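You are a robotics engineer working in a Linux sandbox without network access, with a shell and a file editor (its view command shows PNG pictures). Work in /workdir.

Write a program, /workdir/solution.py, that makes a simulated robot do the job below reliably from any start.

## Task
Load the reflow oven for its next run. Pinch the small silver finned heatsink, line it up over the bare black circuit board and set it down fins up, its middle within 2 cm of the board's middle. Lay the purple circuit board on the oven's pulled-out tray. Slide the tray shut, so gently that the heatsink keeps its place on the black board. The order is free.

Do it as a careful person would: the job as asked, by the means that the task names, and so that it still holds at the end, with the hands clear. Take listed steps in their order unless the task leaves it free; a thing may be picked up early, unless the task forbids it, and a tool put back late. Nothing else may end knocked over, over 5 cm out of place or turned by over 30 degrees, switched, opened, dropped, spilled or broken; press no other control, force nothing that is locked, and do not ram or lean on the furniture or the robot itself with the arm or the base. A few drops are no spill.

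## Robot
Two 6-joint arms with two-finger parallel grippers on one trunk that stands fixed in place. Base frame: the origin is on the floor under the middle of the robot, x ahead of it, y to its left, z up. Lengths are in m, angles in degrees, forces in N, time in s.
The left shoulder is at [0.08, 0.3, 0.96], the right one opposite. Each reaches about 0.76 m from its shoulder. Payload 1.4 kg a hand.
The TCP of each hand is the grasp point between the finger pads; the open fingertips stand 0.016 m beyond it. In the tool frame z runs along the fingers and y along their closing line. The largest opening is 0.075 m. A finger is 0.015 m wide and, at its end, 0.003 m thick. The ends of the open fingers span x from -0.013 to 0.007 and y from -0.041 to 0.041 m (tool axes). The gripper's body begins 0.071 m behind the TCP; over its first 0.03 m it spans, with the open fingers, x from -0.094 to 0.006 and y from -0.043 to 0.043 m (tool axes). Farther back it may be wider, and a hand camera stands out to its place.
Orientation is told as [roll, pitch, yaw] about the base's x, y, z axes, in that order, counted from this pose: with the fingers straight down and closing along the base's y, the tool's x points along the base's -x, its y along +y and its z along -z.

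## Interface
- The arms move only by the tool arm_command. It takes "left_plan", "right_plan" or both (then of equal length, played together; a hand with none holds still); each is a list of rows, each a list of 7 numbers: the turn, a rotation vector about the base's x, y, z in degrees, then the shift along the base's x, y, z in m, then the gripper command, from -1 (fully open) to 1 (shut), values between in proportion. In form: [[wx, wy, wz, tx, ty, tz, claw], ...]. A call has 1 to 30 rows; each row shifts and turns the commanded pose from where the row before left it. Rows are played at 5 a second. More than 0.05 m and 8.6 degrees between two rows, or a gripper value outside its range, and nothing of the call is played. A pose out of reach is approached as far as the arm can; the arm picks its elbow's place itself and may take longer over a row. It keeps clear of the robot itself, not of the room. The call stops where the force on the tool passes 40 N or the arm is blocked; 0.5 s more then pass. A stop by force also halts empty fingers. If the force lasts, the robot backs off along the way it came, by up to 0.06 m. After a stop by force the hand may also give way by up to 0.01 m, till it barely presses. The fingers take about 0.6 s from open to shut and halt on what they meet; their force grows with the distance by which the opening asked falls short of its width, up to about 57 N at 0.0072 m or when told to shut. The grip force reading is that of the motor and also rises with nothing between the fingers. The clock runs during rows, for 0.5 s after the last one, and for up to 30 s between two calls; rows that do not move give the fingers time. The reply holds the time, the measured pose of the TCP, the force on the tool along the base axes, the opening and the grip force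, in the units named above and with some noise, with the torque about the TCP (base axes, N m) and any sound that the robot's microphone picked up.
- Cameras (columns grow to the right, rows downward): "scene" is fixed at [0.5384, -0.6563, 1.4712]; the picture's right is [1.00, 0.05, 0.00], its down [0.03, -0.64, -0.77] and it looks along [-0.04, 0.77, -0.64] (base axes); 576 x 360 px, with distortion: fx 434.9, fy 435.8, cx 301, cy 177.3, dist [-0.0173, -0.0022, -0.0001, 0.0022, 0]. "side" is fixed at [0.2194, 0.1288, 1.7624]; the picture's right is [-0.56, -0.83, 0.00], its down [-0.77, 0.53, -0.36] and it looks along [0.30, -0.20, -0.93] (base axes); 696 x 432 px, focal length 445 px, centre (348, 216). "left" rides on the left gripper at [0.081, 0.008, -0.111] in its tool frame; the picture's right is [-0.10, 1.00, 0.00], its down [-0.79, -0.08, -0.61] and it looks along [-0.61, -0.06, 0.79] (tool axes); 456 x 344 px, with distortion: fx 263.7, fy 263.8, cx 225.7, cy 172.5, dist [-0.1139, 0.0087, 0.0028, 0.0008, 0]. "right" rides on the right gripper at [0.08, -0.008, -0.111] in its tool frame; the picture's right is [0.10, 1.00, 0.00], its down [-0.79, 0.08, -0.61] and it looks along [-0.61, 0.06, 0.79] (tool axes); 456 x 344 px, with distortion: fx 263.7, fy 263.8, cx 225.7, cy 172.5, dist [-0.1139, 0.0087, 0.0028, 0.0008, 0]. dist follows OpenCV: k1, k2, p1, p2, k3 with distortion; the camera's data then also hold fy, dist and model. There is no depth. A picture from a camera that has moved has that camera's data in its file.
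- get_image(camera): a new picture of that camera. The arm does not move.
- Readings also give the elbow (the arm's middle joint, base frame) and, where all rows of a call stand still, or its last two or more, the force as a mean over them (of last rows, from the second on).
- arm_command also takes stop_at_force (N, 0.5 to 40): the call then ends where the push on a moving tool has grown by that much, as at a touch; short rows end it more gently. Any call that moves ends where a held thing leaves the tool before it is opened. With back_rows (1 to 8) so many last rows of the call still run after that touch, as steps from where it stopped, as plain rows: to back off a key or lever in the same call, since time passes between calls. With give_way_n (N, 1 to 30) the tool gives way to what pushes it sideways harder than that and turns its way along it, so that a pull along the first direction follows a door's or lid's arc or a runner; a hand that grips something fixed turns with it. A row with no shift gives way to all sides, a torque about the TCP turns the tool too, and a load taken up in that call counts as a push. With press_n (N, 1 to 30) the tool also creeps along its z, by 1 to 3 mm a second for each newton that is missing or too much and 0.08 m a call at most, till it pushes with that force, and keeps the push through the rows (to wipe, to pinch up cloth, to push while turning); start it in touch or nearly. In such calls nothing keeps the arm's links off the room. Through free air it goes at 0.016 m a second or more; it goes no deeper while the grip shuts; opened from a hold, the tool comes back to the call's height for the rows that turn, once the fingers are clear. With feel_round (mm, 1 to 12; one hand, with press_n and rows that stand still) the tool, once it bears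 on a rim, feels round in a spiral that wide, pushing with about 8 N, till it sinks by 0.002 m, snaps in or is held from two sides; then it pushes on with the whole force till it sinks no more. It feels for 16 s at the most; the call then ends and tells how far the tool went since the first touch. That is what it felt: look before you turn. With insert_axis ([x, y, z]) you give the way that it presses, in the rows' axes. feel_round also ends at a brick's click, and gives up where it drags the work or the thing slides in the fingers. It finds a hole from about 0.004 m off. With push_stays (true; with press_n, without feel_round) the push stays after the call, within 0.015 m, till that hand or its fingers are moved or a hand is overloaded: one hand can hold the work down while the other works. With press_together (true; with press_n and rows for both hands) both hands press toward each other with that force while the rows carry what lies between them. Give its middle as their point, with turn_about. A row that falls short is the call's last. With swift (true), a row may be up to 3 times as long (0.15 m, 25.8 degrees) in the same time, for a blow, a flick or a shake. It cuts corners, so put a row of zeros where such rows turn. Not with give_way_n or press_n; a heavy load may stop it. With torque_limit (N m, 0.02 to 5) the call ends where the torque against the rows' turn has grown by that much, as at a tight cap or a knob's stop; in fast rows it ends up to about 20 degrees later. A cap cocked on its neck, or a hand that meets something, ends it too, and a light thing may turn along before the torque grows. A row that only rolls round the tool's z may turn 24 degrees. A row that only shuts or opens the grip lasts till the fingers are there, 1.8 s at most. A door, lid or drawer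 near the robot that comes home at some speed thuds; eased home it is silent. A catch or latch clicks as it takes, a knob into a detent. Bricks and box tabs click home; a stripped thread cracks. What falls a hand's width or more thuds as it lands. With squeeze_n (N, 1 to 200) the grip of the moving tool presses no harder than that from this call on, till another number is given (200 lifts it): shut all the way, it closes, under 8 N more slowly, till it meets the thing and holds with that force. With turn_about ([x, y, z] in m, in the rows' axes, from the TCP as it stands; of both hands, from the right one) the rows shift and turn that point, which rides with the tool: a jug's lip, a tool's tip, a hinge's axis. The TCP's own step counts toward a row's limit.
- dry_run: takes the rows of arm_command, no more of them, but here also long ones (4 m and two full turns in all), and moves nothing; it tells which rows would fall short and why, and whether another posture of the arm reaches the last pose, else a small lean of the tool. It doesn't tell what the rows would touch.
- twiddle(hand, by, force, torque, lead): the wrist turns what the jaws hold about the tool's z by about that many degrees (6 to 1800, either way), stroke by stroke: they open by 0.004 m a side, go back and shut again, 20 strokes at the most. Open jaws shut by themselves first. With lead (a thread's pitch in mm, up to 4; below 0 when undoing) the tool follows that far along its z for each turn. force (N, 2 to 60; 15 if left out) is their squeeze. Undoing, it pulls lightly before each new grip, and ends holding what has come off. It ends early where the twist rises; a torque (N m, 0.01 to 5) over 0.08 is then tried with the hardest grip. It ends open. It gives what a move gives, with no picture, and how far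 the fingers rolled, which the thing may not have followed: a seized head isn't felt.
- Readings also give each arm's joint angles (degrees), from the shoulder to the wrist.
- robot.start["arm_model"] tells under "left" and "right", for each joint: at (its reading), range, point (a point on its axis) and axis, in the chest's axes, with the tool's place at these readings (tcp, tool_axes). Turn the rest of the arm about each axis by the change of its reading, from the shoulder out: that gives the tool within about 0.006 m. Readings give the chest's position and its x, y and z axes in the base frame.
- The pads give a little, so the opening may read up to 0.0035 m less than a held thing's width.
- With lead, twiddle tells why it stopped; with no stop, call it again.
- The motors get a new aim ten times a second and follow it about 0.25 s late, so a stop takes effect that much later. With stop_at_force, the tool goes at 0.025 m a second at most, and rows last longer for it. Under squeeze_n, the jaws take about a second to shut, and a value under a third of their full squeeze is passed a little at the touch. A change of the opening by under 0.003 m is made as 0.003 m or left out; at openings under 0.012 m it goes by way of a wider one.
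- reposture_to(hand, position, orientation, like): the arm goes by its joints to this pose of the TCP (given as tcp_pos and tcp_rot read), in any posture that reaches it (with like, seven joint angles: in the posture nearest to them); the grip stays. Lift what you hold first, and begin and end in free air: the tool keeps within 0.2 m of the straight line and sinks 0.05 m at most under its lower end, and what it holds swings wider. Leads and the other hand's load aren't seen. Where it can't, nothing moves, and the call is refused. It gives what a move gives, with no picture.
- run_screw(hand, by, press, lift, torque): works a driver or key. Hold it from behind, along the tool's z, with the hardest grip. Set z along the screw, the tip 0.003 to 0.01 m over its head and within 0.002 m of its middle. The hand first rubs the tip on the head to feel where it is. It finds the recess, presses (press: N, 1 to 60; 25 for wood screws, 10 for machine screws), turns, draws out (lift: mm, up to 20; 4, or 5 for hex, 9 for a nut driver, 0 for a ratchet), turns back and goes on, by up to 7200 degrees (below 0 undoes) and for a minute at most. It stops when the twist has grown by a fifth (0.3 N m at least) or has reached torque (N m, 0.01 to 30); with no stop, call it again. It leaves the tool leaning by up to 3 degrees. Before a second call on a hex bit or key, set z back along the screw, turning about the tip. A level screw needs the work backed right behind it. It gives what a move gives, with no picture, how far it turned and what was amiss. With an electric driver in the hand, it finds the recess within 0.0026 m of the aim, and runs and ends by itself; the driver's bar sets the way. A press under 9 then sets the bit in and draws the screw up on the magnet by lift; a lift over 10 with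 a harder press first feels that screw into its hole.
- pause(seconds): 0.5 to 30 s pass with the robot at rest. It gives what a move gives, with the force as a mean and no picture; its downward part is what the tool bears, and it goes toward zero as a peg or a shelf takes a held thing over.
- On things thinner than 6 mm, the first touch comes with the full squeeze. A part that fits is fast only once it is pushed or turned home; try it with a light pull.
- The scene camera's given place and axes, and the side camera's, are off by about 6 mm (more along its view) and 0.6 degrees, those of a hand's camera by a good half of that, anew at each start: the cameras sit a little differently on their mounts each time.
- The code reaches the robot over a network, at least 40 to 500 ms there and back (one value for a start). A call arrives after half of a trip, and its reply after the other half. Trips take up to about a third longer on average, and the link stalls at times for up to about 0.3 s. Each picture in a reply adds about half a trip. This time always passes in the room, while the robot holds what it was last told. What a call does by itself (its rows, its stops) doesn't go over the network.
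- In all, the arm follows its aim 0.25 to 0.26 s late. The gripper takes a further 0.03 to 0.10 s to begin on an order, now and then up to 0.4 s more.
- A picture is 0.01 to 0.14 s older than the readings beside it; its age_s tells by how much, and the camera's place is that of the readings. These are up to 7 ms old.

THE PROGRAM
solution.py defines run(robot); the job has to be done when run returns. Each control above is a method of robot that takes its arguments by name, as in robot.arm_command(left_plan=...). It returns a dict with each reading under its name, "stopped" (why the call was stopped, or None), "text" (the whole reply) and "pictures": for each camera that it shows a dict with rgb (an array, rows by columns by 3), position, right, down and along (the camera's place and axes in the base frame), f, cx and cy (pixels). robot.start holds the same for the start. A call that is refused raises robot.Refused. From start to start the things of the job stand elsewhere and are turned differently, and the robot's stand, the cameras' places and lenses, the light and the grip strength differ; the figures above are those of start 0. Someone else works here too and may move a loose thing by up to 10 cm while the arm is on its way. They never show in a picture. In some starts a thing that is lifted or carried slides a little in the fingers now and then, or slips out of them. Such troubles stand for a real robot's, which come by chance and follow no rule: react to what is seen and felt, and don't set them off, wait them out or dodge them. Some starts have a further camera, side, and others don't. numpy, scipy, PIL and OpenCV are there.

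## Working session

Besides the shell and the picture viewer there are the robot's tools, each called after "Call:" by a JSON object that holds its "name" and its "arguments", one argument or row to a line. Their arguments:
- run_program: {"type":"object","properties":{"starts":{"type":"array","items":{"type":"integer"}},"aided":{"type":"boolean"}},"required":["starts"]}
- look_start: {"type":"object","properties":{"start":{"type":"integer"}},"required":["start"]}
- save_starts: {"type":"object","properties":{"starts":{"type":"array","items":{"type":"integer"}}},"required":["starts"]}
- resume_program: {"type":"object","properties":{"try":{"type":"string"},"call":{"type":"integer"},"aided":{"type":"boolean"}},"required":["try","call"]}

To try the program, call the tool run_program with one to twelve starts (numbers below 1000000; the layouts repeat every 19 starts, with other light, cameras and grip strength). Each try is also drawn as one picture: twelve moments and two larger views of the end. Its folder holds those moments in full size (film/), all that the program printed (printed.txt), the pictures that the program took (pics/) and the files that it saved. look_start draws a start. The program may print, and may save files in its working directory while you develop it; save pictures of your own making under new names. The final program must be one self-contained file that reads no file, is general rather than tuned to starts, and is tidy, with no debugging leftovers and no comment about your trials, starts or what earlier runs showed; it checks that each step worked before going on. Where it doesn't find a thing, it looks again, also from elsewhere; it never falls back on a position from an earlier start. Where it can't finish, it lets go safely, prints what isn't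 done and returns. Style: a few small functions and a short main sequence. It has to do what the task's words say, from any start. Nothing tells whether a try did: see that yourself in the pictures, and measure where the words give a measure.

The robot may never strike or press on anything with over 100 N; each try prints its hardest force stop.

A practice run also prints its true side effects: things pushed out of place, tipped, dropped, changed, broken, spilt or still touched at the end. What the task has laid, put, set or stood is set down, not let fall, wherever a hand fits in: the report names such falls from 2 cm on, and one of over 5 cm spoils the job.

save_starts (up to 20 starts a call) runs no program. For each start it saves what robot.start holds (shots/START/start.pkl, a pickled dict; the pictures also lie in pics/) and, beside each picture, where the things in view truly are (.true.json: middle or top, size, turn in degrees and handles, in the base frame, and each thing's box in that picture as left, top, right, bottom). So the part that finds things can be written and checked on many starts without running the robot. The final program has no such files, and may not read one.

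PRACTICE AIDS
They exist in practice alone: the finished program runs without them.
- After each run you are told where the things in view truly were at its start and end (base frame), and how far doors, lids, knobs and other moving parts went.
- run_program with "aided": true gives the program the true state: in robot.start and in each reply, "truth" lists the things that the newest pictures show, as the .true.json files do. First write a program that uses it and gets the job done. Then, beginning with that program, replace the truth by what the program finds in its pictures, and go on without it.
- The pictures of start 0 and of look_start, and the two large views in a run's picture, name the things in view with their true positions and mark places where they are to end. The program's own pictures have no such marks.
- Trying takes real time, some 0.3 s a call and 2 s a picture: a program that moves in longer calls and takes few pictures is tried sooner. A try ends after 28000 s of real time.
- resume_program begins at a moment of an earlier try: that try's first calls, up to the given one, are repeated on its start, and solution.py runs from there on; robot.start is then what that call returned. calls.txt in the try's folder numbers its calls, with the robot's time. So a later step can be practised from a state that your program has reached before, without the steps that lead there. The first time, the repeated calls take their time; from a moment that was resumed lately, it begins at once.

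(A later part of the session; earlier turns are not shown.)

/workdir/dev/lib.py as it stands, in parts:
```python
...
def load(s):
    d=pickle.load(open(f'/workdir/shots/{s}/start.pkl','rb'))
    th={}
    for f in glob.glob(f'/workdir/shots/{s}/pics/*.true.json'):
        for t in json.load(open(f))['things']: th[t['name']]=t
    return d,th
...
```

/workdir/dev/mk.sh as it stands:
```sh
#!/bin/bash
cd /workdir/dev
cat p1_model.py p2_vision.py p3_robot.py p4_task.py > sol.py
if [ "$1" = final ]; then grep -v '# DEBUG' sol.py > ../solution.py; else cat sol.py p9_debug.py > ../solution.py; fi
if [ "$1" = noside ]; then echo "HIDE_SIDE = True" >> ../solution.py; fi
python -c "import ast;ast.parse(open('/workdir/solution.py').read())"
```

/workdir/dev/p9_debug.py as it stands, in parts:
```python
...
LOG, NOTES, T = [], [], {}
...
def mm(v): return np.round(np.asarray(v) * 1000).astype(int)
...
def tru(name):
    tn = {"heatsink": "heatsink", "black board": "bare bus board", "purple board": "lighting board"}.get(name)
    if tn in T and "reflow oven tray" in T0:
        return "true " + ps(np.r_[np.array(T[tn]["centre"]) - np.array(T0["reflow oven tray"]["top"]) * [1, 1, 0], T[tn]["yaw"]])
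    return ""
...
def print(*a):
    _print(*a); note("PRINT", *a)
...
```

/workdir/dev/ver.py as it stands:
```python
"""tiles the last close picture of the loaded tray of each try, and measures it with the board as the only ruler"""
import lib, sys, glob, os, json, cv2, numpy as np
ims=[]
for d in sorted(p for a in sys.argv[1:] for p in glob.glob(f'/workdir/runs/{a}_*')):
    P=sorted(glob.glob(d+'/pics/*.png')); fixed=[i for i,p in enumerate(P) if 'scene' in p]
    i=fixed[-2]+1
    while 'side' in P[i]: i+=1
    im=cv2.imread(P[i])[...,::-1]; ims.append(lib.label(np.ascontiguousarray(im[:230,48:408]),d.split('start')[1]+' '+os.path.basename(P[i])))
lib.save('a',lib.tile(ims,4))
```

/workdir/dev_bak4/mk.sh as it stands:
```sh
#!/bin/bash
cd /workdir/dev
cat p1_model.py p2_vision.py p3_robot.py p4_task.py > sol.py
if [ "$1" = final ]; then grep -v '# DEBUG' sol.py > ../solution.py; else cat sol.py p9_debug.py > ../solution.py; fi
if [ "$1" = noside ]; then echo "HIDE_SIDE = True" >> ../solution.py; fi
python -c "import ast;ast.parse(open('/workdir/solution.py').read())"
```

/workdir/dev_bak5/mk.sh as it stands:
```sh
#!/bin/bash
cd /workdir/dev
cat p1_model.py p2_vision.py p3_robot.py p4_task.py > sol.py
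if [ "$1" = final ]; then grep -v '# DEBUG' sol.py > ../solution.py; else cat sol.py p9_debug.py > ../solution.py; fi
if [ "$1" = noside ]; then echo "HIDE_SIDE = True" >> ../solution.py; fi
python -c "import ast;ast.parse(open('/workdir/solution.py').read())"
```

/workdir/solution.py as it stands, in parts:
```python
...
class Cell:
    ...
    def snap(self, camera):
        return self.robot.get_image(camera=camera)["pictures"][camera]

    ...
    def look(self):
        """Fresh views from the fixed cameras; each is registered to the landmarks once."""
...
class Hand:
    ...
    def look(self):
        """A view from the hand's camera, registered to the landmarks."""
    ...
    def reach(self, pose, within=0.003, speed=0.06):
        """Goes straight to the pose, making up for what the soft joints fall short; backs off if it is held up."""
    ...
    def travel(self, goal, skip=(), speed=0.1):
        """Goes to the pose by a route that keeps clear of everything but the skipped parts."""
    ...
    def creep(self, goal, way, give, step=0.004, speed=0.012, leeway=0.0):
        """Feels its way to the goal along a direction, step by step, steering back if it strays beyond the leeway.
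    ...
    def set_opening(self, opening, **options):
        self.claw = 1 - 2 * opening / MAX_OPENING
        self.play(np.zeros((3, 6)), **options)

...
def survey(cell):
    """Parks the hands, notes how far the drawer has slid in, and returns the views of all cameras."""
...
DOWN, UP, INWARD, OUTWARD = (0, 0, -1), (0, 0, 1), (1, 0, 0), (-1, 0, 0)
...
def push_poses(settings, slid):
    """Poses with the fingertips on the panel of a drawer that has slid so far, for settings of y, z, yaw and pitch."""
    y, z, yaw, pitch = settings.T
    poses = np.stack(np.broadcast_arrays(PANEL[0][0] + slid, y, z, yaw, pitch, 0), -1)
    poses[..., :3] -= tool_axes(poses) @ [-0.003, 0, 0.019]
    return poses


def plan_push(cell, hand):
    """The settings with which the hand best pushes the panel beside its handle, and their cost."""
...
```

```bash
cd /workdir/dev && python ver2.py 039; cp ../view/a.png ../view/top.png; python ver.py 039; md5sum ../solution.py; head -3 ../runs/039_start512/calls.txt | cut -c1-200; grep -ciE "thud|heard" ../runs/03[89]_*/calls.txt | tr '\n' ' '
```

```text
   close: offset 3 mm (fins 1.00, pads 1.9), to board from afar 4 mm  512 2 views: offset 1 mm purple inside by 16 mm [0.83, 0.58, 0.63]
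   close: offset 4 mm (fins 0.73, pads 1.1), to board from afar 2 mm  513 2 views: offset 5 mm purple inside by 26 mm [0.63, 0.56, 0.73]
   close: offset 5 mm (fins 0.98, pads 2.8), to board from afar 7 mm  514 2 views: offset 6 mm purple inside by 27 mm [0.66, 0.44, 0.7]
   close: offset 8 mm (fins 0.98, pads 2.7), to board from afar 10 mm  515 2 views: offset 8 mm purple inside by 7 mm [0.67, 0.42, 0.6]
   close: offset 3 mm (fins 0.99, pads 1.5), to board from afar 4 mm  516 2 views: offset 3 mm purple inside by 8 mm [0.7, 0.59, 0.65]
   close: offset 2 mm (fins 0.99, pads 2.8), to board from afar 6 mm  517 2 views: offset 4 mm purple inside by 30 mm [0.66, 0.46, 0.63]
   close: offset 7 mm (fins 0.96, pads 2.0), to board from afar 3 mm  518 2 views: offset 2 mm purple inside by 17 mm [0.61, 0.61, 0.71]
   close: offset 4 mm (fins 0.93, pads 2.2), to board from afar 8 mm  519 2 views: offset 4 mm purple inside by 32 mm [0.53, 0.45, 0.59]
   close: offset 5 mm (fins 0.81, pads 0.8), to board from afar 9 mm  520 2 views: offset 13 mm purple inside by 27 mm [0.49, 0.49, 0.66]
   close: offset 2 mm (fins 1.00, pads 2.3), to board from afar 4 mm  521 2 views: offset 2 mm purple inside by 26 mm [0.72, 0.55, 0.65]
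   close: offset 10 mm (fins 1.00, pads 1.8), to board from afar 10 mm  522 2 views: offset 7 mm purple inside by 28 mm [0.58, 0.61, 0.74]
   close: offset 5 mm (fins 0.97, pads 2.2), to board from afar 9 mm  523 2 views: offset 7 mm purple inside by 29 mm [0.84, 0.51, 0.67]
a57db7417ad0152637fefa4c72d81100  ../solution.py
1 1.9 s arm_command
2 3.0 s arm_command
3 4.4 s arm_command
../runs/038_start500/calls.txt:0 ../runs/038_start501/calls.txt:0 ../runs/038_start502/calls.txt:0 ../runs/038_start503/calls.txt:0 ../runs/038_start504/calls.txt:0 ../runs/038_start505/calls.txt:0 ../runs/038_start506/calls.txt:0 ../runs/038_start507/calls.txt:0 ../runs/038_start508/calls.txt:0 ../runs/038_start509/calls.txt:0 ../runs/038_start510/calls.txt:0 ../runs/038_start511/calls.txt:0 ../runs/039_start512/calls.txt:0 ../runs/039_start513/calls.txt:0 ../runs/039_start514/calls.txt:0 ../runs/039_start515/calls.txt:0 ../runs/039_start516/calls.txt:0 ../runs/039_start517/calls.txt:0 ../runs/039_start518/calls.txt:0 ../runs/039_start519/calls.txt:0 ../runs/039_start520/calls.txt:0 ../runs/039_start521/calls.txt:0 ../runs/039_start522/calls.txt:0 ../runs/039_start523/calls.txt:0 
```

View /workdir/view/top.png

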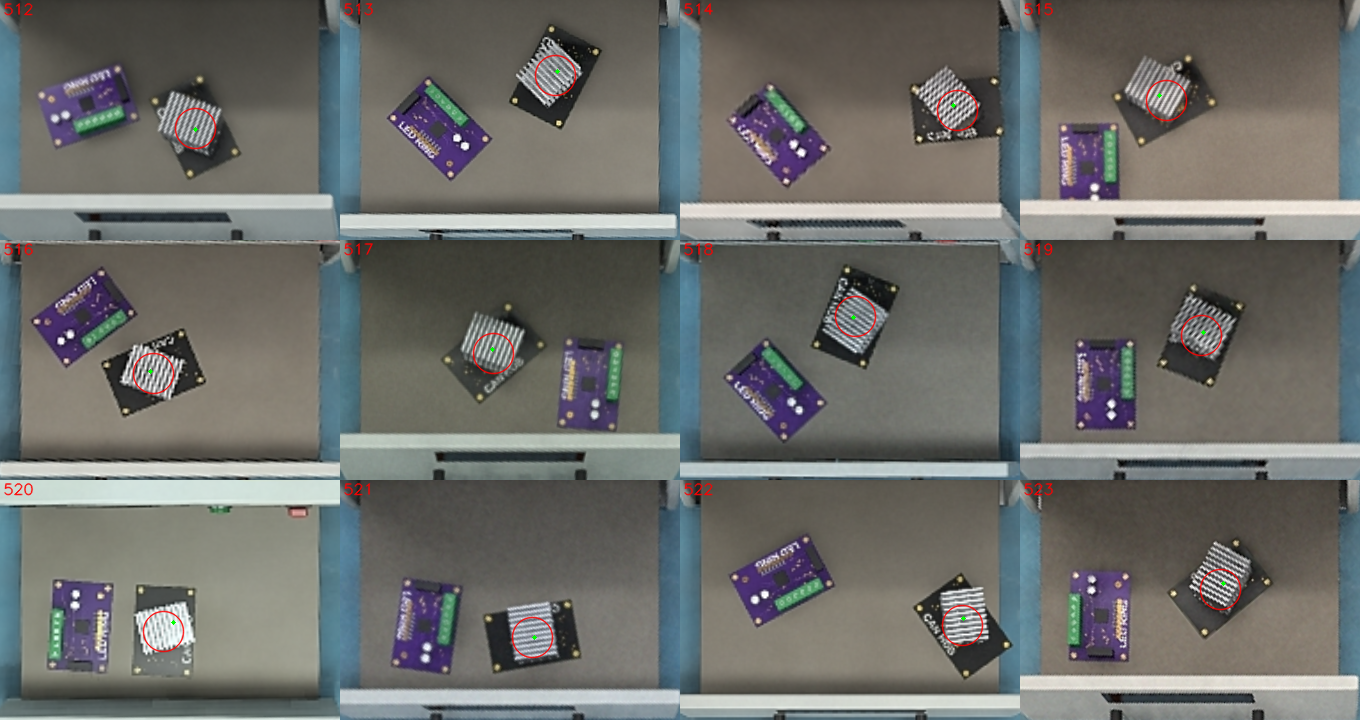

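View /workdir/view/a.png

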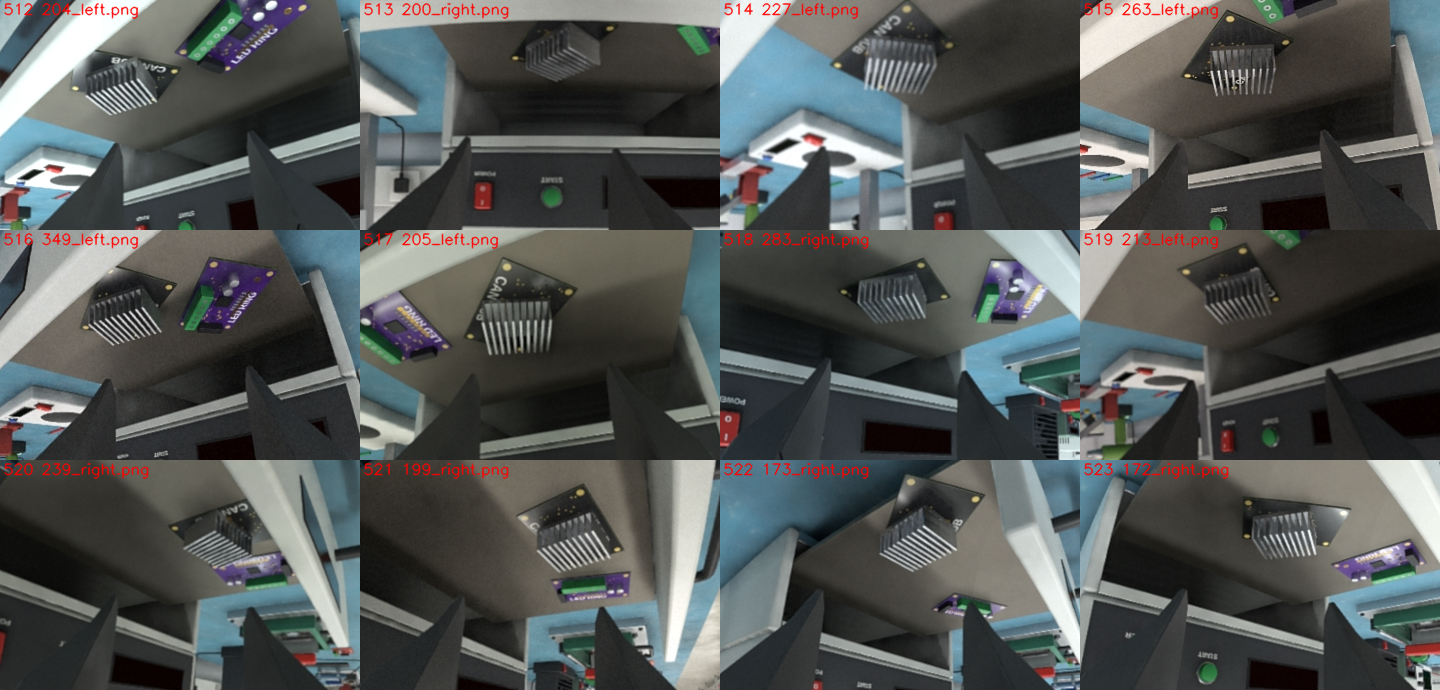

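View /workdir/runs/039_start516/film.png

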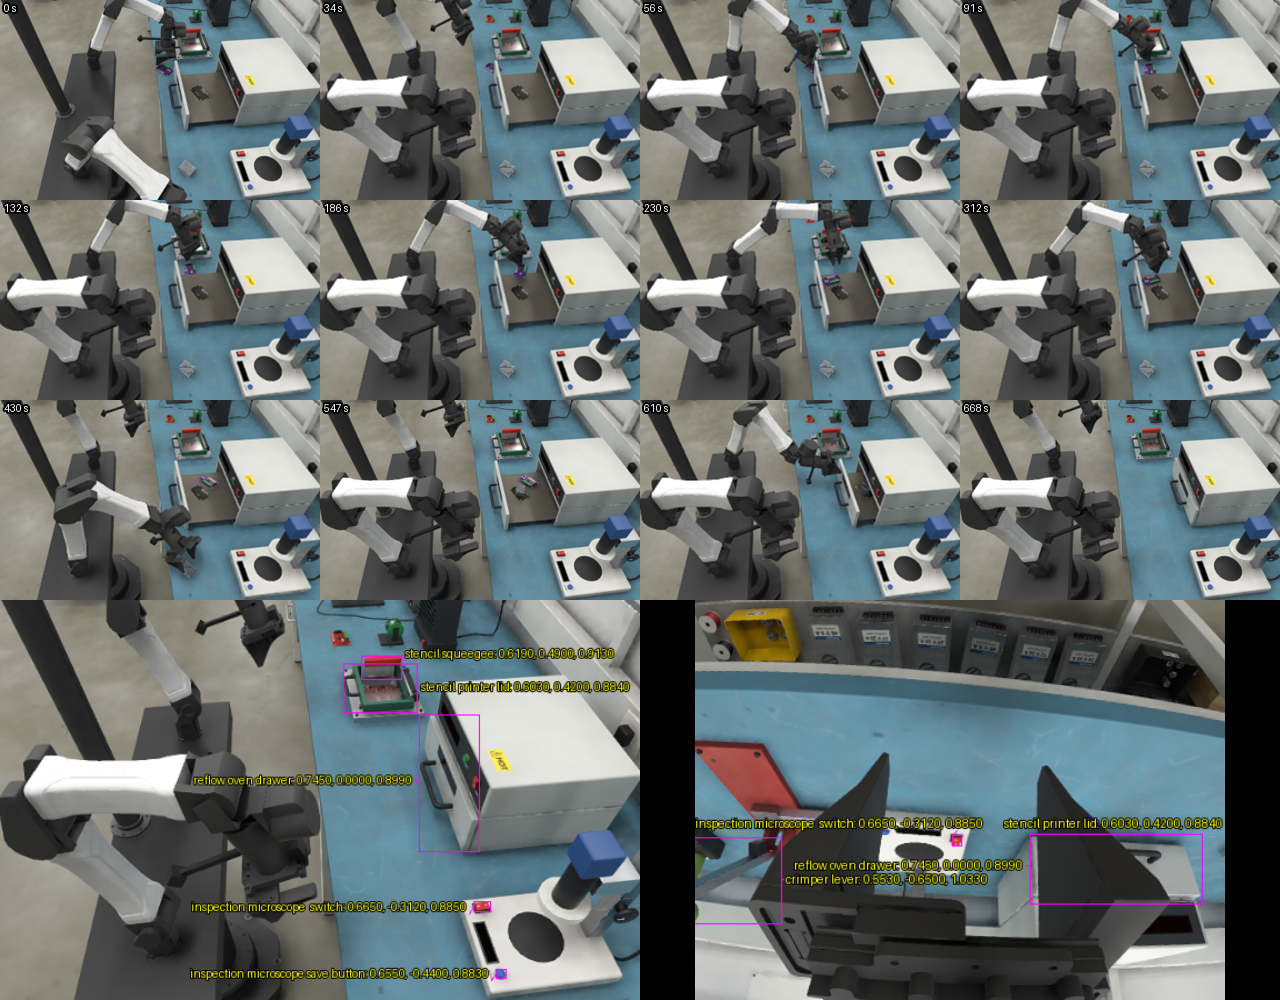

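```bash
cd /workdir/dev && ./mk.sh noside && grep -n "HIDE_SIDE\|truth" p9_debug.py | cut -c1-170
```

```text
14:        if HIDE_SIDE: s.start["pictures"] = {k: v for k, v in s.start["pictures"].items() if k != "side"}
15:        LOG.append(("start", {}, dict(s.start))); s.truth(s.start)
16:    def truth(s, r):
17:        for t in r.get("truth", []) or []: T[t["name"]] = t
20:            r = getattr(s.robot, n)(**kw); LOG.append((n, kw, dict(r))); s.truth(r)
75:HIDE_SIDE = False
```

Call:
{"name": "run_program", "arguments": {
  "starts": [600,602,604,607,610,613],
  "aided": true
}}

```text
start 600: the program ran to its end; ended at 377 s after 255 calls; force stops 0; side effects: none; picture: runs/040_start600/film.png
truly, at the start (base frame, m): heatsink middle [0.549, -0.414, 0.861], turned 106.0 degrees; bare bus board middle [0.625, -0.15, 0.887], turned -168.0 degrees; lighting board middle [0.608, 0.201, 0.857], turned 154.0 degrees; reflow oven tray top [0.64, -0.05, 0.886], turned -90.0 degrees; reflow oven drawer middle [0.595, -0.05, 0.899], slid to 0.2 (shut 0.0, open 0.2); stencil printer lid middle [0.653, 0.37, 0.884], turned to -0.0 degrees (shut 0.0, open 100.0); stencil squeegee middle [0.669, 0.44, 0.913], slid to 0.0 (shut 0.0, open 0.14); crimper lever middle [0.603, -0.7, 1.033], turned to -38.0 degrees (shut -38.0, open 2.0); inspection microscope save button middle [0.705, -0.49, 0.883], slid to -0.0 (shut 0.0, open 0.003)
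truly, at the end (base frame, m): heatsink middle [0.826, -0.153, 0.899], turned 98.0 degrees; bare bus board middle [0.825, -0.15, 0.887], turned -168.0 degrees; lighting board middle [0.867, 0.027, 0.893], turned 125.0 degrees; reflow oven drawer middle [0.795, -0.05, 0.899], slid to 0.0 (shut 0.0, open 0.2); stencil printer lid middle [0.653, 0.37, 0.884], turned to -0.0 degrees (shut 0.0, open 100.0); stencil squeegee middle [0.669, 0.44, 0.913], slid to 0.0 (shut 0.0, open 0.14)
truly, parts that move: reflow oven drawer slides from 0 (shut) to 200 (open) mm: 200 at the start, -0 to 200 on the way, 0 at the end; stencil printer lid turns from 0 (shut) to 100 (open) degrees: -0 at the start, -0 to -0 on the way, -0 at the end; stencil squeegee slides from 0 (shut) to 140 (open) mm: 0 at the start, 0 to 0 on the way, 0 at the end; crimper lever turns from -38 (shut) to 2 (open) degrees: -38 at the start, -38 to -38 on the way, -38 at the end; inspection microscope save button slides from 0 (shut) to 3 (open) mm: -0 at the start, -0 to -0 on the way, -0 at the end; inspection microscope  switch turns from -7 (shut) to 7 (open) degrees: -7 at the start, -7 to -7 on the way, -7 at the end; reflow oven start button slides from 0 (shut) to 3 (open) mm: -0 at the start, -0 to -0 on the way, -0 at the end; reflow oven power switch turns from -7 (shut) to 7 (open) degrees: -7 at the start, -7 to -7 on the way, -7 at the end
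Looking again: the right arm was stopped: stopped in row 4 (right hand): the held thing left the tool; the commanded pose is now the measured one.
While putting it back: the heatsink slipped out of the fingers.
Done: the tray is loaded and shut.
calls 256 cpu 49

start 602: the program ran to its end; ended at 1312 s after 662 calls; force stops 0; side effects: none; picture: runs/040_start602/film.png
truly, at the start (base frame, m): heatsink middle [0.513, -0.324, 0.861], turned -30.0 degrees; bare bus board middle [0.677, 0.024, 0.887], turned -117.0 degrees; lighting board middle [0.604, 0.242, 0.857], turned -59.0 degrees; reflow oven tray top [0.64, 0.05, 0.886], turned -90.0 degrees; reflow oven drawer middle [0.595, 0.05, 0.899], slid to 0.2 (shut 0.0, open 0.2); stencil printer lid middle [0.653, 0.47, 0.884], turned to -0.0 degrees (shut 0.0, open 100.0); crimper lever middle [0.603, -0.6, 1.033], turned to -38.0 degrees (shut -38.0, open 2.0); stencil squeegee middle [0.669, 0.54, 0.913], slid to 0.0 (shut 0.0, open 0.14); inspection microscope save button middle [0.705, -0.39, 0.883], slid to -0.0 (shut 0.0, open 0.003); silicone mat middle [0.57, -0.88, 0.852], turned -90.0 degrees
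truly, at the end (base frame, m): heatsink middle [0.682, 0.026, 0.899], turned 57.0 degrees; bare bus board middle [0.677, 0.024, 0.887], turned -117.0 degrees; lighting board middle [0.603, 0.152, 0.857], turned -60.0 degrees; reflow oven tray top [0.64, 0.05, 0.886], turned -90.0 degrees; reflow oven drawer middle [0.595, 0.05, 0.899], slid to 0.2 (shut 0.0, open 0.2); crimper lever middle [0.603, -0.6, 1.033], turned to -38.0 degrees (shut -38.0, open 2.0); stencil printer lid middle [0.653, 0.47, 0.884], turned to -0.0 degrees (shut 0.0, open 100.0)
truly, parts that move: reflow oven drawer slides from 0 (shut) to 200 (open) mm: 200 at the start, 200 to 200 on the way, 200 at the end; stencil printer lid turns from 0 (shut) to 100 (open) degrees: -0 at the start, -0 to -0 on the way, -0 at the end; crimper lever turns from -38 (shut) to 2 (open) degrees: -38 at the start, -38 to -38 on the way, -38 at the end; stencil squeegee slides from 0 (shut) to 140 (open) mm: 0 at the start, 0 to 0 on the way, 0 at the end; inspection microscope save button slides from 0 (shut) to 3 (open) mm: -0 at the start, -0 to -0 on the way, -0 at the end; inspection microscope  switch turns from -7 (shut) to 7 (open) degrees: -7 at the start, -7 to -7 on the way, -7 at the end; reflow oven power switch turns from -7 (shut) to 7 (open) degrees: -7 at the start, -7 to -7 on the way, -7 at the end; microscope head slides from 0 (shut) to 30 (open) mm: 0 at the start, 0 to 0 on the way, 0 at the end
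Looking again: the purple board is not where it seemed to be.
Looking again: no hand can get at the purple board.
Looking again: the purple board is nowhere to be seen.
Looking again: no hand can get at the purple board.
Looking again: no hand can get at the purple board.
Looking again: the heatsink is not where it seemed to be.
Looking again: no hand can get at the purple board.
Looking again: no hand can get at the purple board.
Looking again: no hand can get at the purple board.
Looking again: no hand can get at the purple board.
Looking again: no hand can get at the purple board.
Looking again: no hand can get at the purple board.
Looking again: the purple board is nowhere to be seen.
Not done: the purple board is not in place; the tray is not shut.
calls 663 cpu 425

start 604: the program ran to its end; ended at 385 s after 250 calls; force stops 0; side effects: none; picture: runs/040_start604/film.png
truly, at the start (base frame, m): heatsink middle [0.486, -0.289, 0.861], turned 70.0 degrees; bare bus board middle [0.622, 0.044, 0.887], turned -78.0 degrees; lighting board middle [0.424, 0.201, 0.857], turned 62.0 degrees; reflow oven tray top [0.59, 0.05, 0.886], turned -90.0 degrees; reflow oven drawer middle [0.545, 0.05, 0.899], slid to 0.2 (shut 0.0, open 0.2); stencil printer lid middle [0.603, 0.47, 0.884], turned to -0.0 degrees (shut 0.0, open 100.0); stencil squeegee middle [0.619, 0.54, 0.913], slid to 0.0 (shut 0.0, open 0.14); crimper lever middle [0.553, -0.6, 1.033], turned to -38.0 degrees (shut -38.0, open 2.0); inspection microscope save button middle [0.655, -0.39, 0.883], slid to -0.0 (shut 0.0, open 0.003); reflow oven start button middle [0.686, 0.0, 1.022], slid to -0.0 (shut 0.0, open 0.003); inspection microscope  switch middle [0.665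, -0.262, 0.885], turned to -7.0 degrees (shut -7.0, open 7.0)
truly, at the end (base frame, m): heatsink middle [0.815, 0.043, 0.899], turned 57.0 degrees; bare bus board middle [0.822, 0.044, 0.887], turned -78.0 degrees; lighting board middle [0.788, 0.142, 0.893], turned 1.0 degrees; reflow oven drawer middle [0.745, 0.05, 0.899], slid to 0.0 (shut 0.0, open 0.2); crimper lever middle [0.553, -0.6, 1.033], turned to -38.0 degrees (shut -38.0, open 2.0); stencil printer lid middle [0.603, 0.47, 0.884], turned to -0.0 degrees (shut 0.0, open 100.0); inspection microscope save button middle [0.655, -0.39, 0.883], slid to -0.0 (shut 0.0, open 0.003); inspection microscope  switch middle [0.665, -0.262, 0.885], turned to -7.0 degrees (shut -7.0, open 7.0); stencil squeegee middle [0.619, 0.54, 0.913], slid to 0.0 (shut 0.0, open 0.14)
truly, parts that move: reflow oven drawer slides from 0 (shut) to 200 (open) mm: 200 at the start, -0 to 200 on the way, 0 at the end; stencil printer lid turns from 0 (shut) to 100 (open) degrees: -0 at the start, -0 to -0 on the way, -0 at the end; stencil squeegee slides from 0 (shut) to 140 (open) mm: 0 at the start, 0 to 0 on the way, 0 at the end; crimper lever turns from -38 (shut) to 2 (open) degrees: -38 at the start, -38 to -38 on the way, -38 at the end; inspection microscope save button slides from 0 (shut) to 3 (open) mm: -0 at the start, -0 to -0 on the way, -0 at the end; reflow oven start button slides from 0 (shut) to 3 (open) mm: -0 at the start, -0 to -0 on the way, -0 at the end; inspection microscope  switch turns from -7 (shut) to 7 (open) degrees: -7 at the start, -7 to -7 on the way, -7 at the end; reflow oven power switch turns from -7 (shut) to 7 (open) degrees: -7 at the start, -7 to -7 on the way, -7 at the end
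Done: the tray is loaded and shut.
calls 251 cpu 47

start 607: the program ran to its end; ended at 383 s after 222 calls; force stops 0; side effects: none; picture: runs/040_start607/film.png
truly, at the start (base frame, m): heatsink middle [0.558, -0.192, 0.861], turned 97.0 degrees; bare bus board middle [0.582, -0.026, 0.887], turned -154.0 degrees; lighting board middle [0.42, 0.102, 0.857], turned 109.0 degrees; reflow oven tray top [0.59, 0.0, 0.886], turned -90.0 degrees; reflow oven drawer middle [0.545, 0.0, 0.899], slid to 0.2 (shut 0.0, open 0.2); stencil printer lid middle [0.603, 0.42, 0.884], turned to -0.0 degrees (shut 0.0, open 100.0); inspection microscope  switch middle [0.665, -0.312, 0.885], turned to -7.0 degrees (shut -7.0, open 7.0); stencil squeegee middle [0.619, 0.49, 0.913], slid to 0.0 (shut 0.0, open 0.14); inspection microscope save button middle [0.655, -0.44, 0.883], slid to -0.0 (shut 0.0, open 0.003); reflow oven power switch middle [0.684, -0.12, 1.022], turned to -7.0 degrees (shut -7.0, open 7.0); inspection microscope middle [0.75, -0.38, 1.015], turned -90.0 degrees; reflow oven start button middle [0.686, -0.05, 1.022], slid to -0.0 (shut 0.0, open 0.003); crimper lever middle [0.553, -0.65, 1.033], turned to -38.0 degrees (shut -38.0, open 2.0); microscope head middle [0.762, -0.38, 1.072], slid to 0.0 (shut 0.0, open 0.03)
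truly, at the end (base frame, m): heatsink middle [0.789, -0.015, 0.899], turned 72.0 degrees; bare bus board middle [0.782, -0.026, 0.887], turned -154.0 degrees; lighting board middle [0.8, 0.069, 0.893], turned 105.0 degrees; reflow oven drawer middle [0.745, 0.0, 0.899], slid to 0.0 (shut 0.0, open 0.2); stencil printer lid middle [0.603, 0.42, 0.884], turned to -0.0 degrees (shut 0.0, open 100.0); crimper lever middle [0.553, -0.65, 1.033], turned to -38.0 degrees (shut -38.0, open 2.0); inspection microscope  switch middle [0.665, -0.312, 0.885], turned to -7.0 degrees (shut -7.0, open 7.0); stencil squeegee middle [0.619, 0.49, 0.913], slid to 0.0 (shut 0.0, open 0.14); inspection microscope save button middle [0.655, -0.44, 0.883], slid to -0.0 (shut 0.0, open 0.003)
truly, parts that move: reflow oven drawer slides from 0 (shut) to 200 (open) mm: 200 at the start, -0 to 200 on the way, 0 at the end; stencil printer lid turns from 0 (shut) to 100 (open) degrees: -0 at the start, -0 to -0 on the way, -0 at the end; inspection microscope  switch turns from -7 (shut) to 7 (open) degrees: -7 at the start, -7 to -7 on the way, -7 at the end; stencil squeegee slides from 0 (shut) to 140 (open) mm: 0 at the start, 0 to 0 on the way, 0 at the end; inspection microscope save button slides from 0 (shut) to 3 (open) mm: -0 at the start, -0 to -0 on the way, -0 at the end; reflow oven power switch turns from -7 (shut) to 7 (open) degrees: -7 at the start, -7 to -7 on the way, -7 at the end; reflow oven start button slides from 0 (shut) to 3 (open) mm: -0 at the start, -0 to -0 on the way, -0 at the end; crimper lever turns from -38 (shut) to 2 (open) degrees: -38 at the start, -38 to -38 on the way, -38 at the end
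Done: the tray is loaded and shut.
calls 223 cpu 46

start 610: the program ran to its end; ended at 397 s after 257 calls; force stops 0; side effects: none; picture: runs/040_start610/film.png
truly, at the start (base frame, m): heatsink middle [0.584, -0.181, 0.861], turned 63.0 degrees; bare bus board middle [0.609, 0.025, 0.887], turned 119.0 degrees; lighting board middle [0.437, 0.262, 0.857], turned 112.0 degrees; reflow oven tray top [0.59, 0.0, 0.886], turned -90.0 degrees; reflow oven drawer middle [0.545, 0.0, 0.899], slid to 0.2 (shut 0.0, open 0.2); stencil printer lid middle [0.603, 0.42, 0.884], turned to -0.0 degrees (shut 0.0, open 100.0); inspection microscope  switch middle [0.665, -0.312, 0.885], turned to -7.0 degrees (shut -7.0, open 7.0); inspection microscope save button middle [0.655, -0.44, 0.883], slid to -0.0 (shut 0.0, open 0.003); stencil squeegee middle [0.619, 0.49, 0.913], slid to 0.0 (shut 0.0, open 0.14); reflow oven power switch middle [0.684, -0.12, 1.022], turned to -7.0 degrees (shut -7.0, open 7.0); inspection microscope middle [0.75, -0.38, 1.015], turned -90.0 degrees; reflow oven start button middle [0.686, -0.05, 1.022], slid to -0.0 (shut 0.0, open 0.003); crimper lever middle [0.553, -0.65, 1.033], turned to -38.0 degrees (shut -38.0, open 2.0); microscope head middle [0.762, -0.38, 1.072], slid to 0.0 (shut 0.0, open 0.03)
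truly, at the end (base frame, m): heatsink middle [0.809, 0.029, 0.899], turned 59.0 degrees; bare bus board middle [0.809, 0.025, 0.887], turned 119.0 degrees; lighting board middle [0.747, 0.111, 0.893], turned -180.0 degrees; reflow oven drawer middle [0.745, 0.0, 0.899], slid to 0.0 (shut 0.0, open 0.2); stencil printer lid middle [0.603, 0.42, 0.884], turned to -0.0 degrees (shut 0.0, open 100.0); stencil squeegee middle [0.619, 0.49, 0.913], slid to 0.0 (shut 0.0, open 0.14); inspection microscope  switch middle [0.665, -0.312, 0.885], turned to -7.0 degrees (shut -7.0, open 7.0); inspection microscope save button middle [0.655, -0.44, 0.883], slid to -0.0 (shut 0.0, open 0.003); crimper lever middle [0.553, -0.65, 1.033], turned to -38.0 degrees (shut -38.0, open 2.0)
truly, parts that move: reflow oven drawer slides from 0 (shut) to 200 (open) mm: 200 at the start, -0 to 200 on the way, 0 at the end; stencil printer lid turns from 0 (shut) to 100 (open) degrees: -0 at the start, -0 to -0 on the way, -0 at the end; inspection microscope  switch turns from -7 (shut) to 7 (open) degrees: -7 at the start, -7 to -7 on the way, -7 at the end; inspection microscope save button slides from 0 (shut) to 3 (open) mm: -0 at the start, -0 to -0 on the way, -0 at the end; stencil squeegee slides from 0 (shut) to 140 (open) mm: 0 at the start, 0 to 0 on the way, 0 at the end; reflow oven power switch turns from -7 (shut) to 7 (open) degrees: -7 at the start, -7 to -7 on the way, -7 at the end; reflow oven start button slides from 0 (shut) to 3 (open) mm: -0 at the start, -0 to -0 on the way, -0 at the end; crimper lever turns from -38 (shut) to 2 (open) degrees: -38 at the start, -38 to -38 on the way, -38 at the end
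Done: the tray is loaded and shut.
calls 258 cpu 44

start 613: the program ran to its end; ended at 342 s after 231 calls; force stops 0; side effects: none; picture: runs/040_start613/film.png
truly, at the start (base frame, m): heatsink middle [0.594, -0.4, 0.861], turned -85.0 degrees; bare bus board middle [0.633, -0.056, 0.887], turned 158.0 degrees; lighting board middle [0.568, 0.14, 0.857], turned -139.0 degrees; reflow oven tray top [0.59, -0.05, 0.886], turned -90.0 degrees; reflow oven drawer middle [0.545, -0.05, 0.899], slid to 0.2 (shut 0.0, open 0.2); stencil printer lid middle [0.603, 0.37, 0.884], turned to -0.0 degrees (shut 0.0, open 100.0); stencil squeegee middle [0.619, 0.44, 0.913], slid to 0.0 (shut 0.0, open 0.14); crimper lever middle [0.553, -0.7, 1.033], turned to -38.0 degrees (shut -38.0, open 2.0); inspection microscope save button middle [0.655, -0.49, 0.883], slid to -0.0 (shut 0.0, open 0.003); inspection microscope  switch middle [0.665, -0.362, 0.885], turned to -7.0 degrees (shut -7.0, open 7.0)
truly, at the end (base frame, m): heatsink middle [0.828, -0.052, 0.899], turned -36.0 degrees; bare bus board middle [0.833, -0.056, 0.887], turned 158.0 degrees; lighting board middle [0.763, 0.028, 0.893], turned -135.0 degrees; reflow oven drawer middle [0.745, -0.05, 0.899], slid to 0.0 (shut 0.0, open 0.2); stencil printer lid middle [0.603, 0.37, 0.884], turned to -0.0 degrees (shut 0.0, open 100.0); stencil squeegee middle [0.619, 0.44, 0.913], slid to 0.0 (shut 0.0, open 0.14); inspection microscope  switch middle [0.665, -0.362, 0.885], turned to -7.0 degrees (shut -7.0, open 7.0); reflow oven power switch middle [0.684, -0.17, 1.022], turned to -7.0 degrees (shut -7.0, open 7.0)
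truly, parts that move: reflow oven drawer slides from 0 (shut) to 200 (open) mm: 200 at the start, -0 to 200 on the way, 0 at the end; stencil printer lid turns from 0 (shut) to 100 (open) degrees: -0 at the start, -0 to -0 on the way, -0 at the end; stencil squeegee slides from 0 (shut) to 140 (open) mm: 0 at the start, 0 to 0 on the way, 0 at the end; crimper lever turns from -38 (shut) to 2 (open) degrees: -38 at the start, -38 to -38 on the way, -38 at the end; inspection microscope save button slides from 0 (shut) to 3 (open) mm: -0 at the start, -0 to -0 on the way, -0 at the end; inspection microscope  switch turns from -7 (shut) to 7 (open) degrees: -7 at the start, -7 to -7 on the way, -7 at the end; reflow oven power switch turns from -7 (shut) to 7 (open) degrees: -7 at the start, -7 to -7 on the way, -7 at the end; reflow oven start button slides from 0 (shut) to 3 (open) mm: -0 at the start, -0 to -0 on the way, -0 at the end
Done: the tray is loaded and shut.
calls 232 cpu 44
```

```bash
cd /workdir/dev && ./mk.sh final && md5sum ../solution.py sol_final2.py; grep -E "measure purpl|PRINT" ../runs/040_start602/notes.txt | head -14 | cut -c1-170; cat pre_under.py
```

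```text
a57db7417ad0152637fefa4c72d81100  ../solution.py
a57db7417ad0152637fefa4c72d81100  sol_final2.py
[23]   measure purpl True q0.90 dep30 d23 moved [ 1  0 -1] [-0.9 -0.9] [-34 190 850][-60] true [-36 192 857][-59]
[27]   measure purpl False q0.19 [-34 190 850][-60] true [-36 130 857][-61]
[33]   measure purpl False q0.29 [-34 190 850][-60] true [-37 102 857][-60]
[33] PRINT Looking again: the purple board is not where it seemed to be.
[44]   measure purpl False q0.21 [-34 190 850][-60] true [-37 102 857][-60]
[44]   measure purpl False q0.00 [-47 125 886][179] true [-37 102 857][-60]
[44]   measure purpl False q0.00 [-59 108 850][31] true [-37 102 857][-60]
[50]   measure purpl False q0.33 [-34 190 850][-60] true [-37 102 857][-60]
[50]   measure purpl False q0.40 [-79 157 850][-160] true [-37 102 857][-60]
[50]   measure purpl False q0.45 [-68 128 850][-115] true [-37 102 857][-60]
[57]   measure purpl False q0.16 [-57 -90 850][3] true [-37 102 857][-60]
[57]   measure purpl False q0.19 [-76 138 886][-117] true [-37 102 857][-60]
[57]   measure purpl False q0.19 [-81 123 886][-108] true [-37 102 857][-60]
[64]   measure purpl False q0.14 [-27 -88 850][0] true [-37 102 857][-60]

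_load_tray = load_tray
def load_tray(cell):
    misplaced(cell, 0.005)
    part = min((cell.purple, cell.heatsink), key=lambda p: abs(p.place[1]) + 0.3 * (p.place[0] < -0.08))
    hand = cell.hands[int(part.place[1] < 0)]
    bring(hand, viewpoint(hand, part.points(part.place), hand.pose, 0.5)[0]); confirm(hand, part)
    old = part.place; ex = abs(part.points(old)[:, 1]).max() - 0.15
    for e in np.arange(0.02, 0.07, 0.004):
        delta = shifted(0, -hand.side * (ex - e), 0); part.place = old + delta[:4]
        tugs = [Tug(hand, part, replace(g, opening=g.width + 0.018), None).plan() for g in part.grips]
        tugs = [t for t in tugs if t.can_pick(0.003)]
        if tugs: break
    t = min(tugs, key=lambda t: t.cost); part.place = old; t.shift = delta
    hand.set_opening(t.grip.opening); hand.travel(t.pick_poses(t.settings)[1]); hand.look()
    pinch(t); draw_out(t); recover(cell, None); hand.look(); part.place = old
    note("PRELUDE DONE", part.name, ps(old), "wanted", ps(old + delta[:4]), tru(part.name))
    return _load_tray(cell)
```

View /workdir/runs/040_start602/film.png

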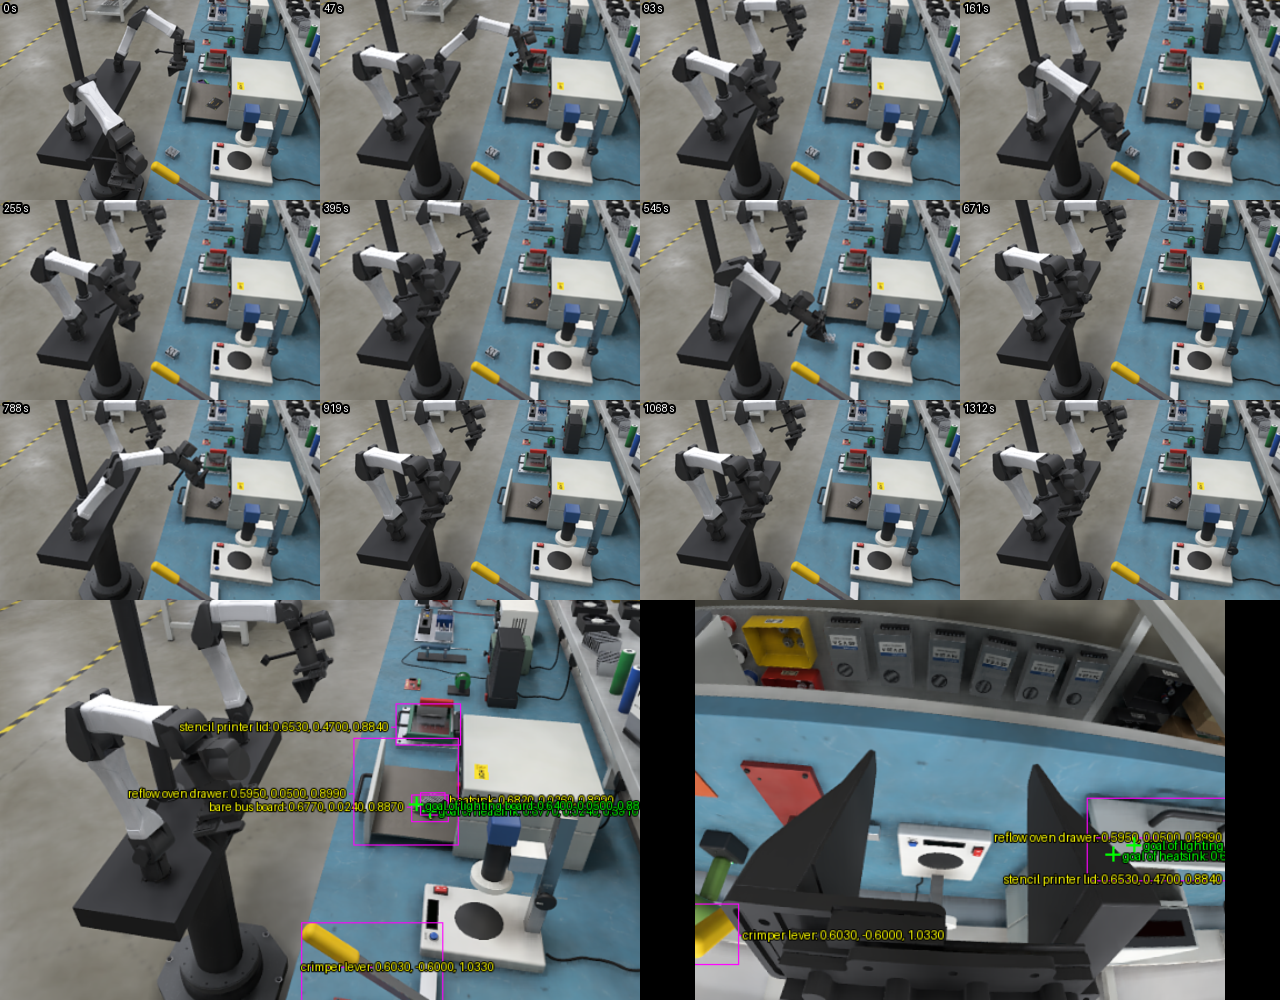

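```bash
cd /workdir/dev && python - <<'E'
import pickle
L=pickle.load(open('/workdir/runs/040_start602/log.pkl','rb'))
for t in L['log'][0][2]['truth']:
    if any(k in t['name'] for k in('lighting','drawer','tray','heats')): print({k:v for k,v in t.items() if 'box' not in k})
E
sed -n 1,30p p9_debug.py | cut -c1-150; sed -n 74,87p p9_debug.py | cut -c1-170; cat pre_resume.py; sed -n 30,36p ../runs/040_start602/calls.txt
```

```text
{'name': 'heatsink', 'centre': [0.513, -0.324, 0.861], 'size': [0.05, 0.04, 0.022], 'yaw': -30.0, 'tilt': 0, 'foot_top_z': [0.85, 0.872]}
{'name': 'lighting board', 'centre': [0.604, 0.242, 0.857], 'size': [0.09, 0.06, 0.014], 'yaw': -59.0, 'tilt': 0, 'foot_top_z': [0.85, 0.864]}
{'name': 'reflow oven tray', 'top': [0.64, 0.05, 0.886], 'size': [0.24, 0.14], 'yaw': -90.0}
{'name': 'reflow oven drawer', 'centre': [0.595, 0.05, 0.899], 'handles': [[0.488, 0.05, 0.9]], 'moves': 'slides', 'axis': [-1.0, 0.0, 0.0], 'now': 0.2, 'shut_open': [0.0, 0.2]}


# ---------------------------------------------------------------- development only
import pickle, time, traceback
np.set_printoptions(suppress=True, linewidth=200, precision=3)
LOG, NOTES, T = [], [], {}
def note(*a):
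    NOTES.append(f"[{len(LOG)}] " + " ".join(str(x) for x in a))
def mm(v): return np.round(np.asarray(v) * 1000).astype(int)
def ps(p): return f"{mm(p[:3])}{np.round(p[3:]).astype(int)}"
class Spy:
    def __init__(s, robot):
        s.robot, s.start, s.Refused = robot, dict(robot.start), robot.Refused
        if HIDE_SIDE: s.start["pictures"] = {k: v for k, v in s.start["pictures"].items() if k != "side"}
        LOG.append(("start", {}, dict(s.start))); s.truth(s.start)
    def truth(s, r):
        for t in r.get("truth", []) or []: T[t["name"]] = t
    def __getattr__(s, n):
        def call(**kw):
            r = getattr(s.robot, n)(**kw); LOG.append((n, kw, dict(r))); s.truth(r)
            if r.get("stopped"): note("STOPPED", r["stopped"])
            for k in r:
                if "out of reach" in k or "sound" in k or "heard" in k: note("!!", k, r[k])
            return r
        return call
VIEWS = []
def wrapfn(obj, name, after):
    f = getattr(obj, name) if not isinstance(obj, dict) else obj[name]
    def g(*a, **k):
        r = f(*a, **k); after(r, *a, **k); return r
wrapfn(Hand, "set_opening", lambda r, h, o, **k: note("opening", h.name, mm(o), "->", mm(h.opening)))
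HIDE_SIDE = False
_run = run
def run(robot):
    t0 = time.process_time()
    try:
        _run(Spy(robot))
    except Exception:
        note(traceback.format_exc()); print(traceback.format_exc()[-150:])
    note("END", *[n[:5] + " " + tru(n) for n in ("heatsink", "black board", "purple board")])
    print("calls", len(LOG), "cpu", round(time.process_time() - t0))
    open("notes.txt", "w").write("\n".join(NOTES) + "\n")
    pickle.dump(dict(log=LOG, searches=SEARCHES, origin=(CELL[0].origin, CELL[0].turn) if CELL else None,
                     views={v.call: (v.eye, v.axes, np.packbits(v.free > 0.5), v.slid, v.registered) for v in VIEWS}), open("log.pkl", "wb"))

class Resumed:
    def __init__(s, robot):
        s.robot, s.Refused = robot, robot.Refused
        st = dict(robot.arm_command(left_plan=[[0, 0, 0, -0.012, 0.006, 0.02, -1]] * 6, right_plan=[[0, 0, 0, 0, 0, 0, -1]] * 6))
        st["pictures"], truth = {}, []
        for n in FIXED_CAMERAS:
            try: r = robot.get_image(camera=n)
            except robot.Refused: continue
            st["pictures"][n] = r["pictures"][n]; truth += r.get("truth") or []
        st["truth"] = truth; s.start = st
    def __getattr__(s, n): return getattr(s.robot, n)
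_run2 = run
def run(robot): _run2(Resumed(robot))
30 52.4 s arm_command
31 53.7 s arm_command
32 53.8 s get_image
33 57.0 s arm_command
34 59.2 s arm_command
35 60.8 s arm_command
36 60.9 s get_image
```

```bash
cd /workdir/dev && cat > pre_slide.py <<'E'

def load_tray(cell):
    survey(cell)
    hand = cell.hands[1]; settings, _ = plan_push(cell, hand)
    eye = cell.hands[0]
    eye.travel(np.array([-0.04, 0.21, 0.93, -50, 45, 0.])); eye.look()
    hand.travel(push_poses(settings, -0.04)); hand.look(); hand.set_opening(0, squeeze_n=10)
    hand.reach(push_poses(settings, -0.02))
    for s in np.arange(0.02, 0.181, 0.02):
        w = hand.creep(push_poses(settings, s), INWARD, 0.03, step=0.01, speed=0.025, leeway=0.02)
        cell.snap("left"); print(round(s, 2), mm(w), tru("purple board"), T["reflow oven drawer"]["now"])
        if w >= 0.03 or T["lighting board"]["centre"][0] > 0.67: break
    raise RuntimeError("probe over")
E
./mk.sh && cat pre_slide.py pre_resume.py >> ../solution.py
```

```text
(no output)
```

Call:
{"name": "resume_program", "arguments": {
  "try": "040_start602",
  "call": 32,
  "aided": true
}}

```text
start 602: the program ran to its end; ended at 116 s after 48 calls; force stops 0; side effects: reflow drawer is still touched; picture: runs/041_start602/film.png
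truly, at the start (base frame, m): heatsink middle [0.513, -0.324, 0.861], turned -30.0 degrees; bare bus board middle [0.677, 0.024, 0.887], turned -117.0 degrees; lighting board middle [0.604, 0.242, 0.857], turned -59.0 degrees; reflow oven tray top [0.64, 0.05, 0.886], turned -90.0 degrees; reflow oven drawer middle [0.595, 0.05, 0.899], slid to 0.2 (shut 0.0, open 0.2); stencil printer lid middle [0.653, 0.47, 0.884], turned to -0.0 degrees (shut 0.0, open 100.0); crimper lever middle [0.603, -0.6, 1.033], turned to -38.0 degrees (shut -38.0, open 2.0); stencil squeegee middle [0.669, 0.54, 0.913], slid to 0.0 (shut 0.0, open 0.14); inspection microscope save button middle [0.705, -0.39, 0.883], slid to -0.0 (shut 0.0, open 0.003); silicone mat middle [0.57, -0.88, 0.852], turned -90.0 degrees
truly, at the end (base frame, m): heatsink middle [0.513, -0.324, 0.861], turned -30.0 degrees; bare bus board middle [0.812, 0.024, 0.887], turned -117.0 degrees; lighting board middle [0.679, 0.155, 0.857], turned -105.0 degrees; reflow oven drawer middle [0.729, 0.05, 0.899], slid to 0.0655 (shut 0.0, open 0.2); reflow oven power switch middle [0.734, -0.07, 1.022], turned to -7.0 degrees (shut -7.0, open 7.0); reflow oven start button middle [0.736, 0.0, 1.022], slid to -0.0 (shut 0.0, open 0.003); stencil printer lid middle [0.653, 0.47, 0.884], turned to -0.0 degrees (shut 0.0, open 100.0); inspection microscope  switch middle [0.715, -0.262, 0.885], turned to -7.0 degrees (shut -7.0, open 7.0); reflow oven middle [0.89, 0.05, 0.955], turned -90.0 degrees; stencil squeegee middle [0.669, 0.54, 0.913], slid to 0.0 (shut 0.0, open 0.14); inspection microscope middle [0.8, -0.33, 1.015], turned -90.0 degrees; microscope head middle [0.812, -0.33, 1.072], slid to 0.0 (shut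 0.0, open 0.03); inspection microscope save button middle [0.705, -0.39, 0.883], slid to -0.0 (shut 0.0, open 0.003); microscope focus dial middle [0.9, -0.358, 0.99], turned to 0.1 degrees (shut 0.0, open 180.0)
truly, parts that move: reflow oven drawer slides from 0 (shut) to 200 (open) mm: 200 at the start, 65.5 to 200 on the way, 65.5 at the end; stencil printer lid turns from 0 (shut) to 100 (open) degrees: -0 at the start, -0 to -0 on the way, -0 at the end; crimper lever turns from -38 (shut) to 2 (open) degrees: -38 at the start, -38 to -38 on the way, -38 at the end; stencil squeegee slides from 0 (shut) to 140 (open) mm: 0 at the start, 0 to 0 on the way, 0 at the end; inspection microscope save button slides from 0 (shut) to 3 (open) mm: -0 at the start, -0 to -0 on the way, -0 at the end; inspection microscope  switch turns from -7 (shut) to 7 (open) degrees: -7 at the start, -7 to -7 on the way, -7 at the end; reflow oven power switch turns from -7 (shut) to 7 (open) degrees: -7 at the start, -7 to -7 on the way, -7 at the end; microscope head slides from 0 (shut) to 30 (open) mm: 0 at the start, 0 to 0 on the way, 0 at the end
0.02 0 true [-37 102 857][-60] 0.1812
0.04 0 true [-34 102 857][-62] 0.1662
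0.06 0 true [-19 102 857][-70] 0.1464
0.08 0 true [ -5 103 857][-80] 0.1263
0.1 0 true [  7 104 857][-91] 0.1062
0.12 0 true [ 20 106 857][-103] 0.0855
0.14 0 true [ 39 105 857][-105] 0.0655
                          ~~~~~~~~~^^^^^^
  File "solution.py", line 1528, in load_tray
    raise RuntimeError("probe over")
RuntimeError: probe over

calls 46 cpu 5
```

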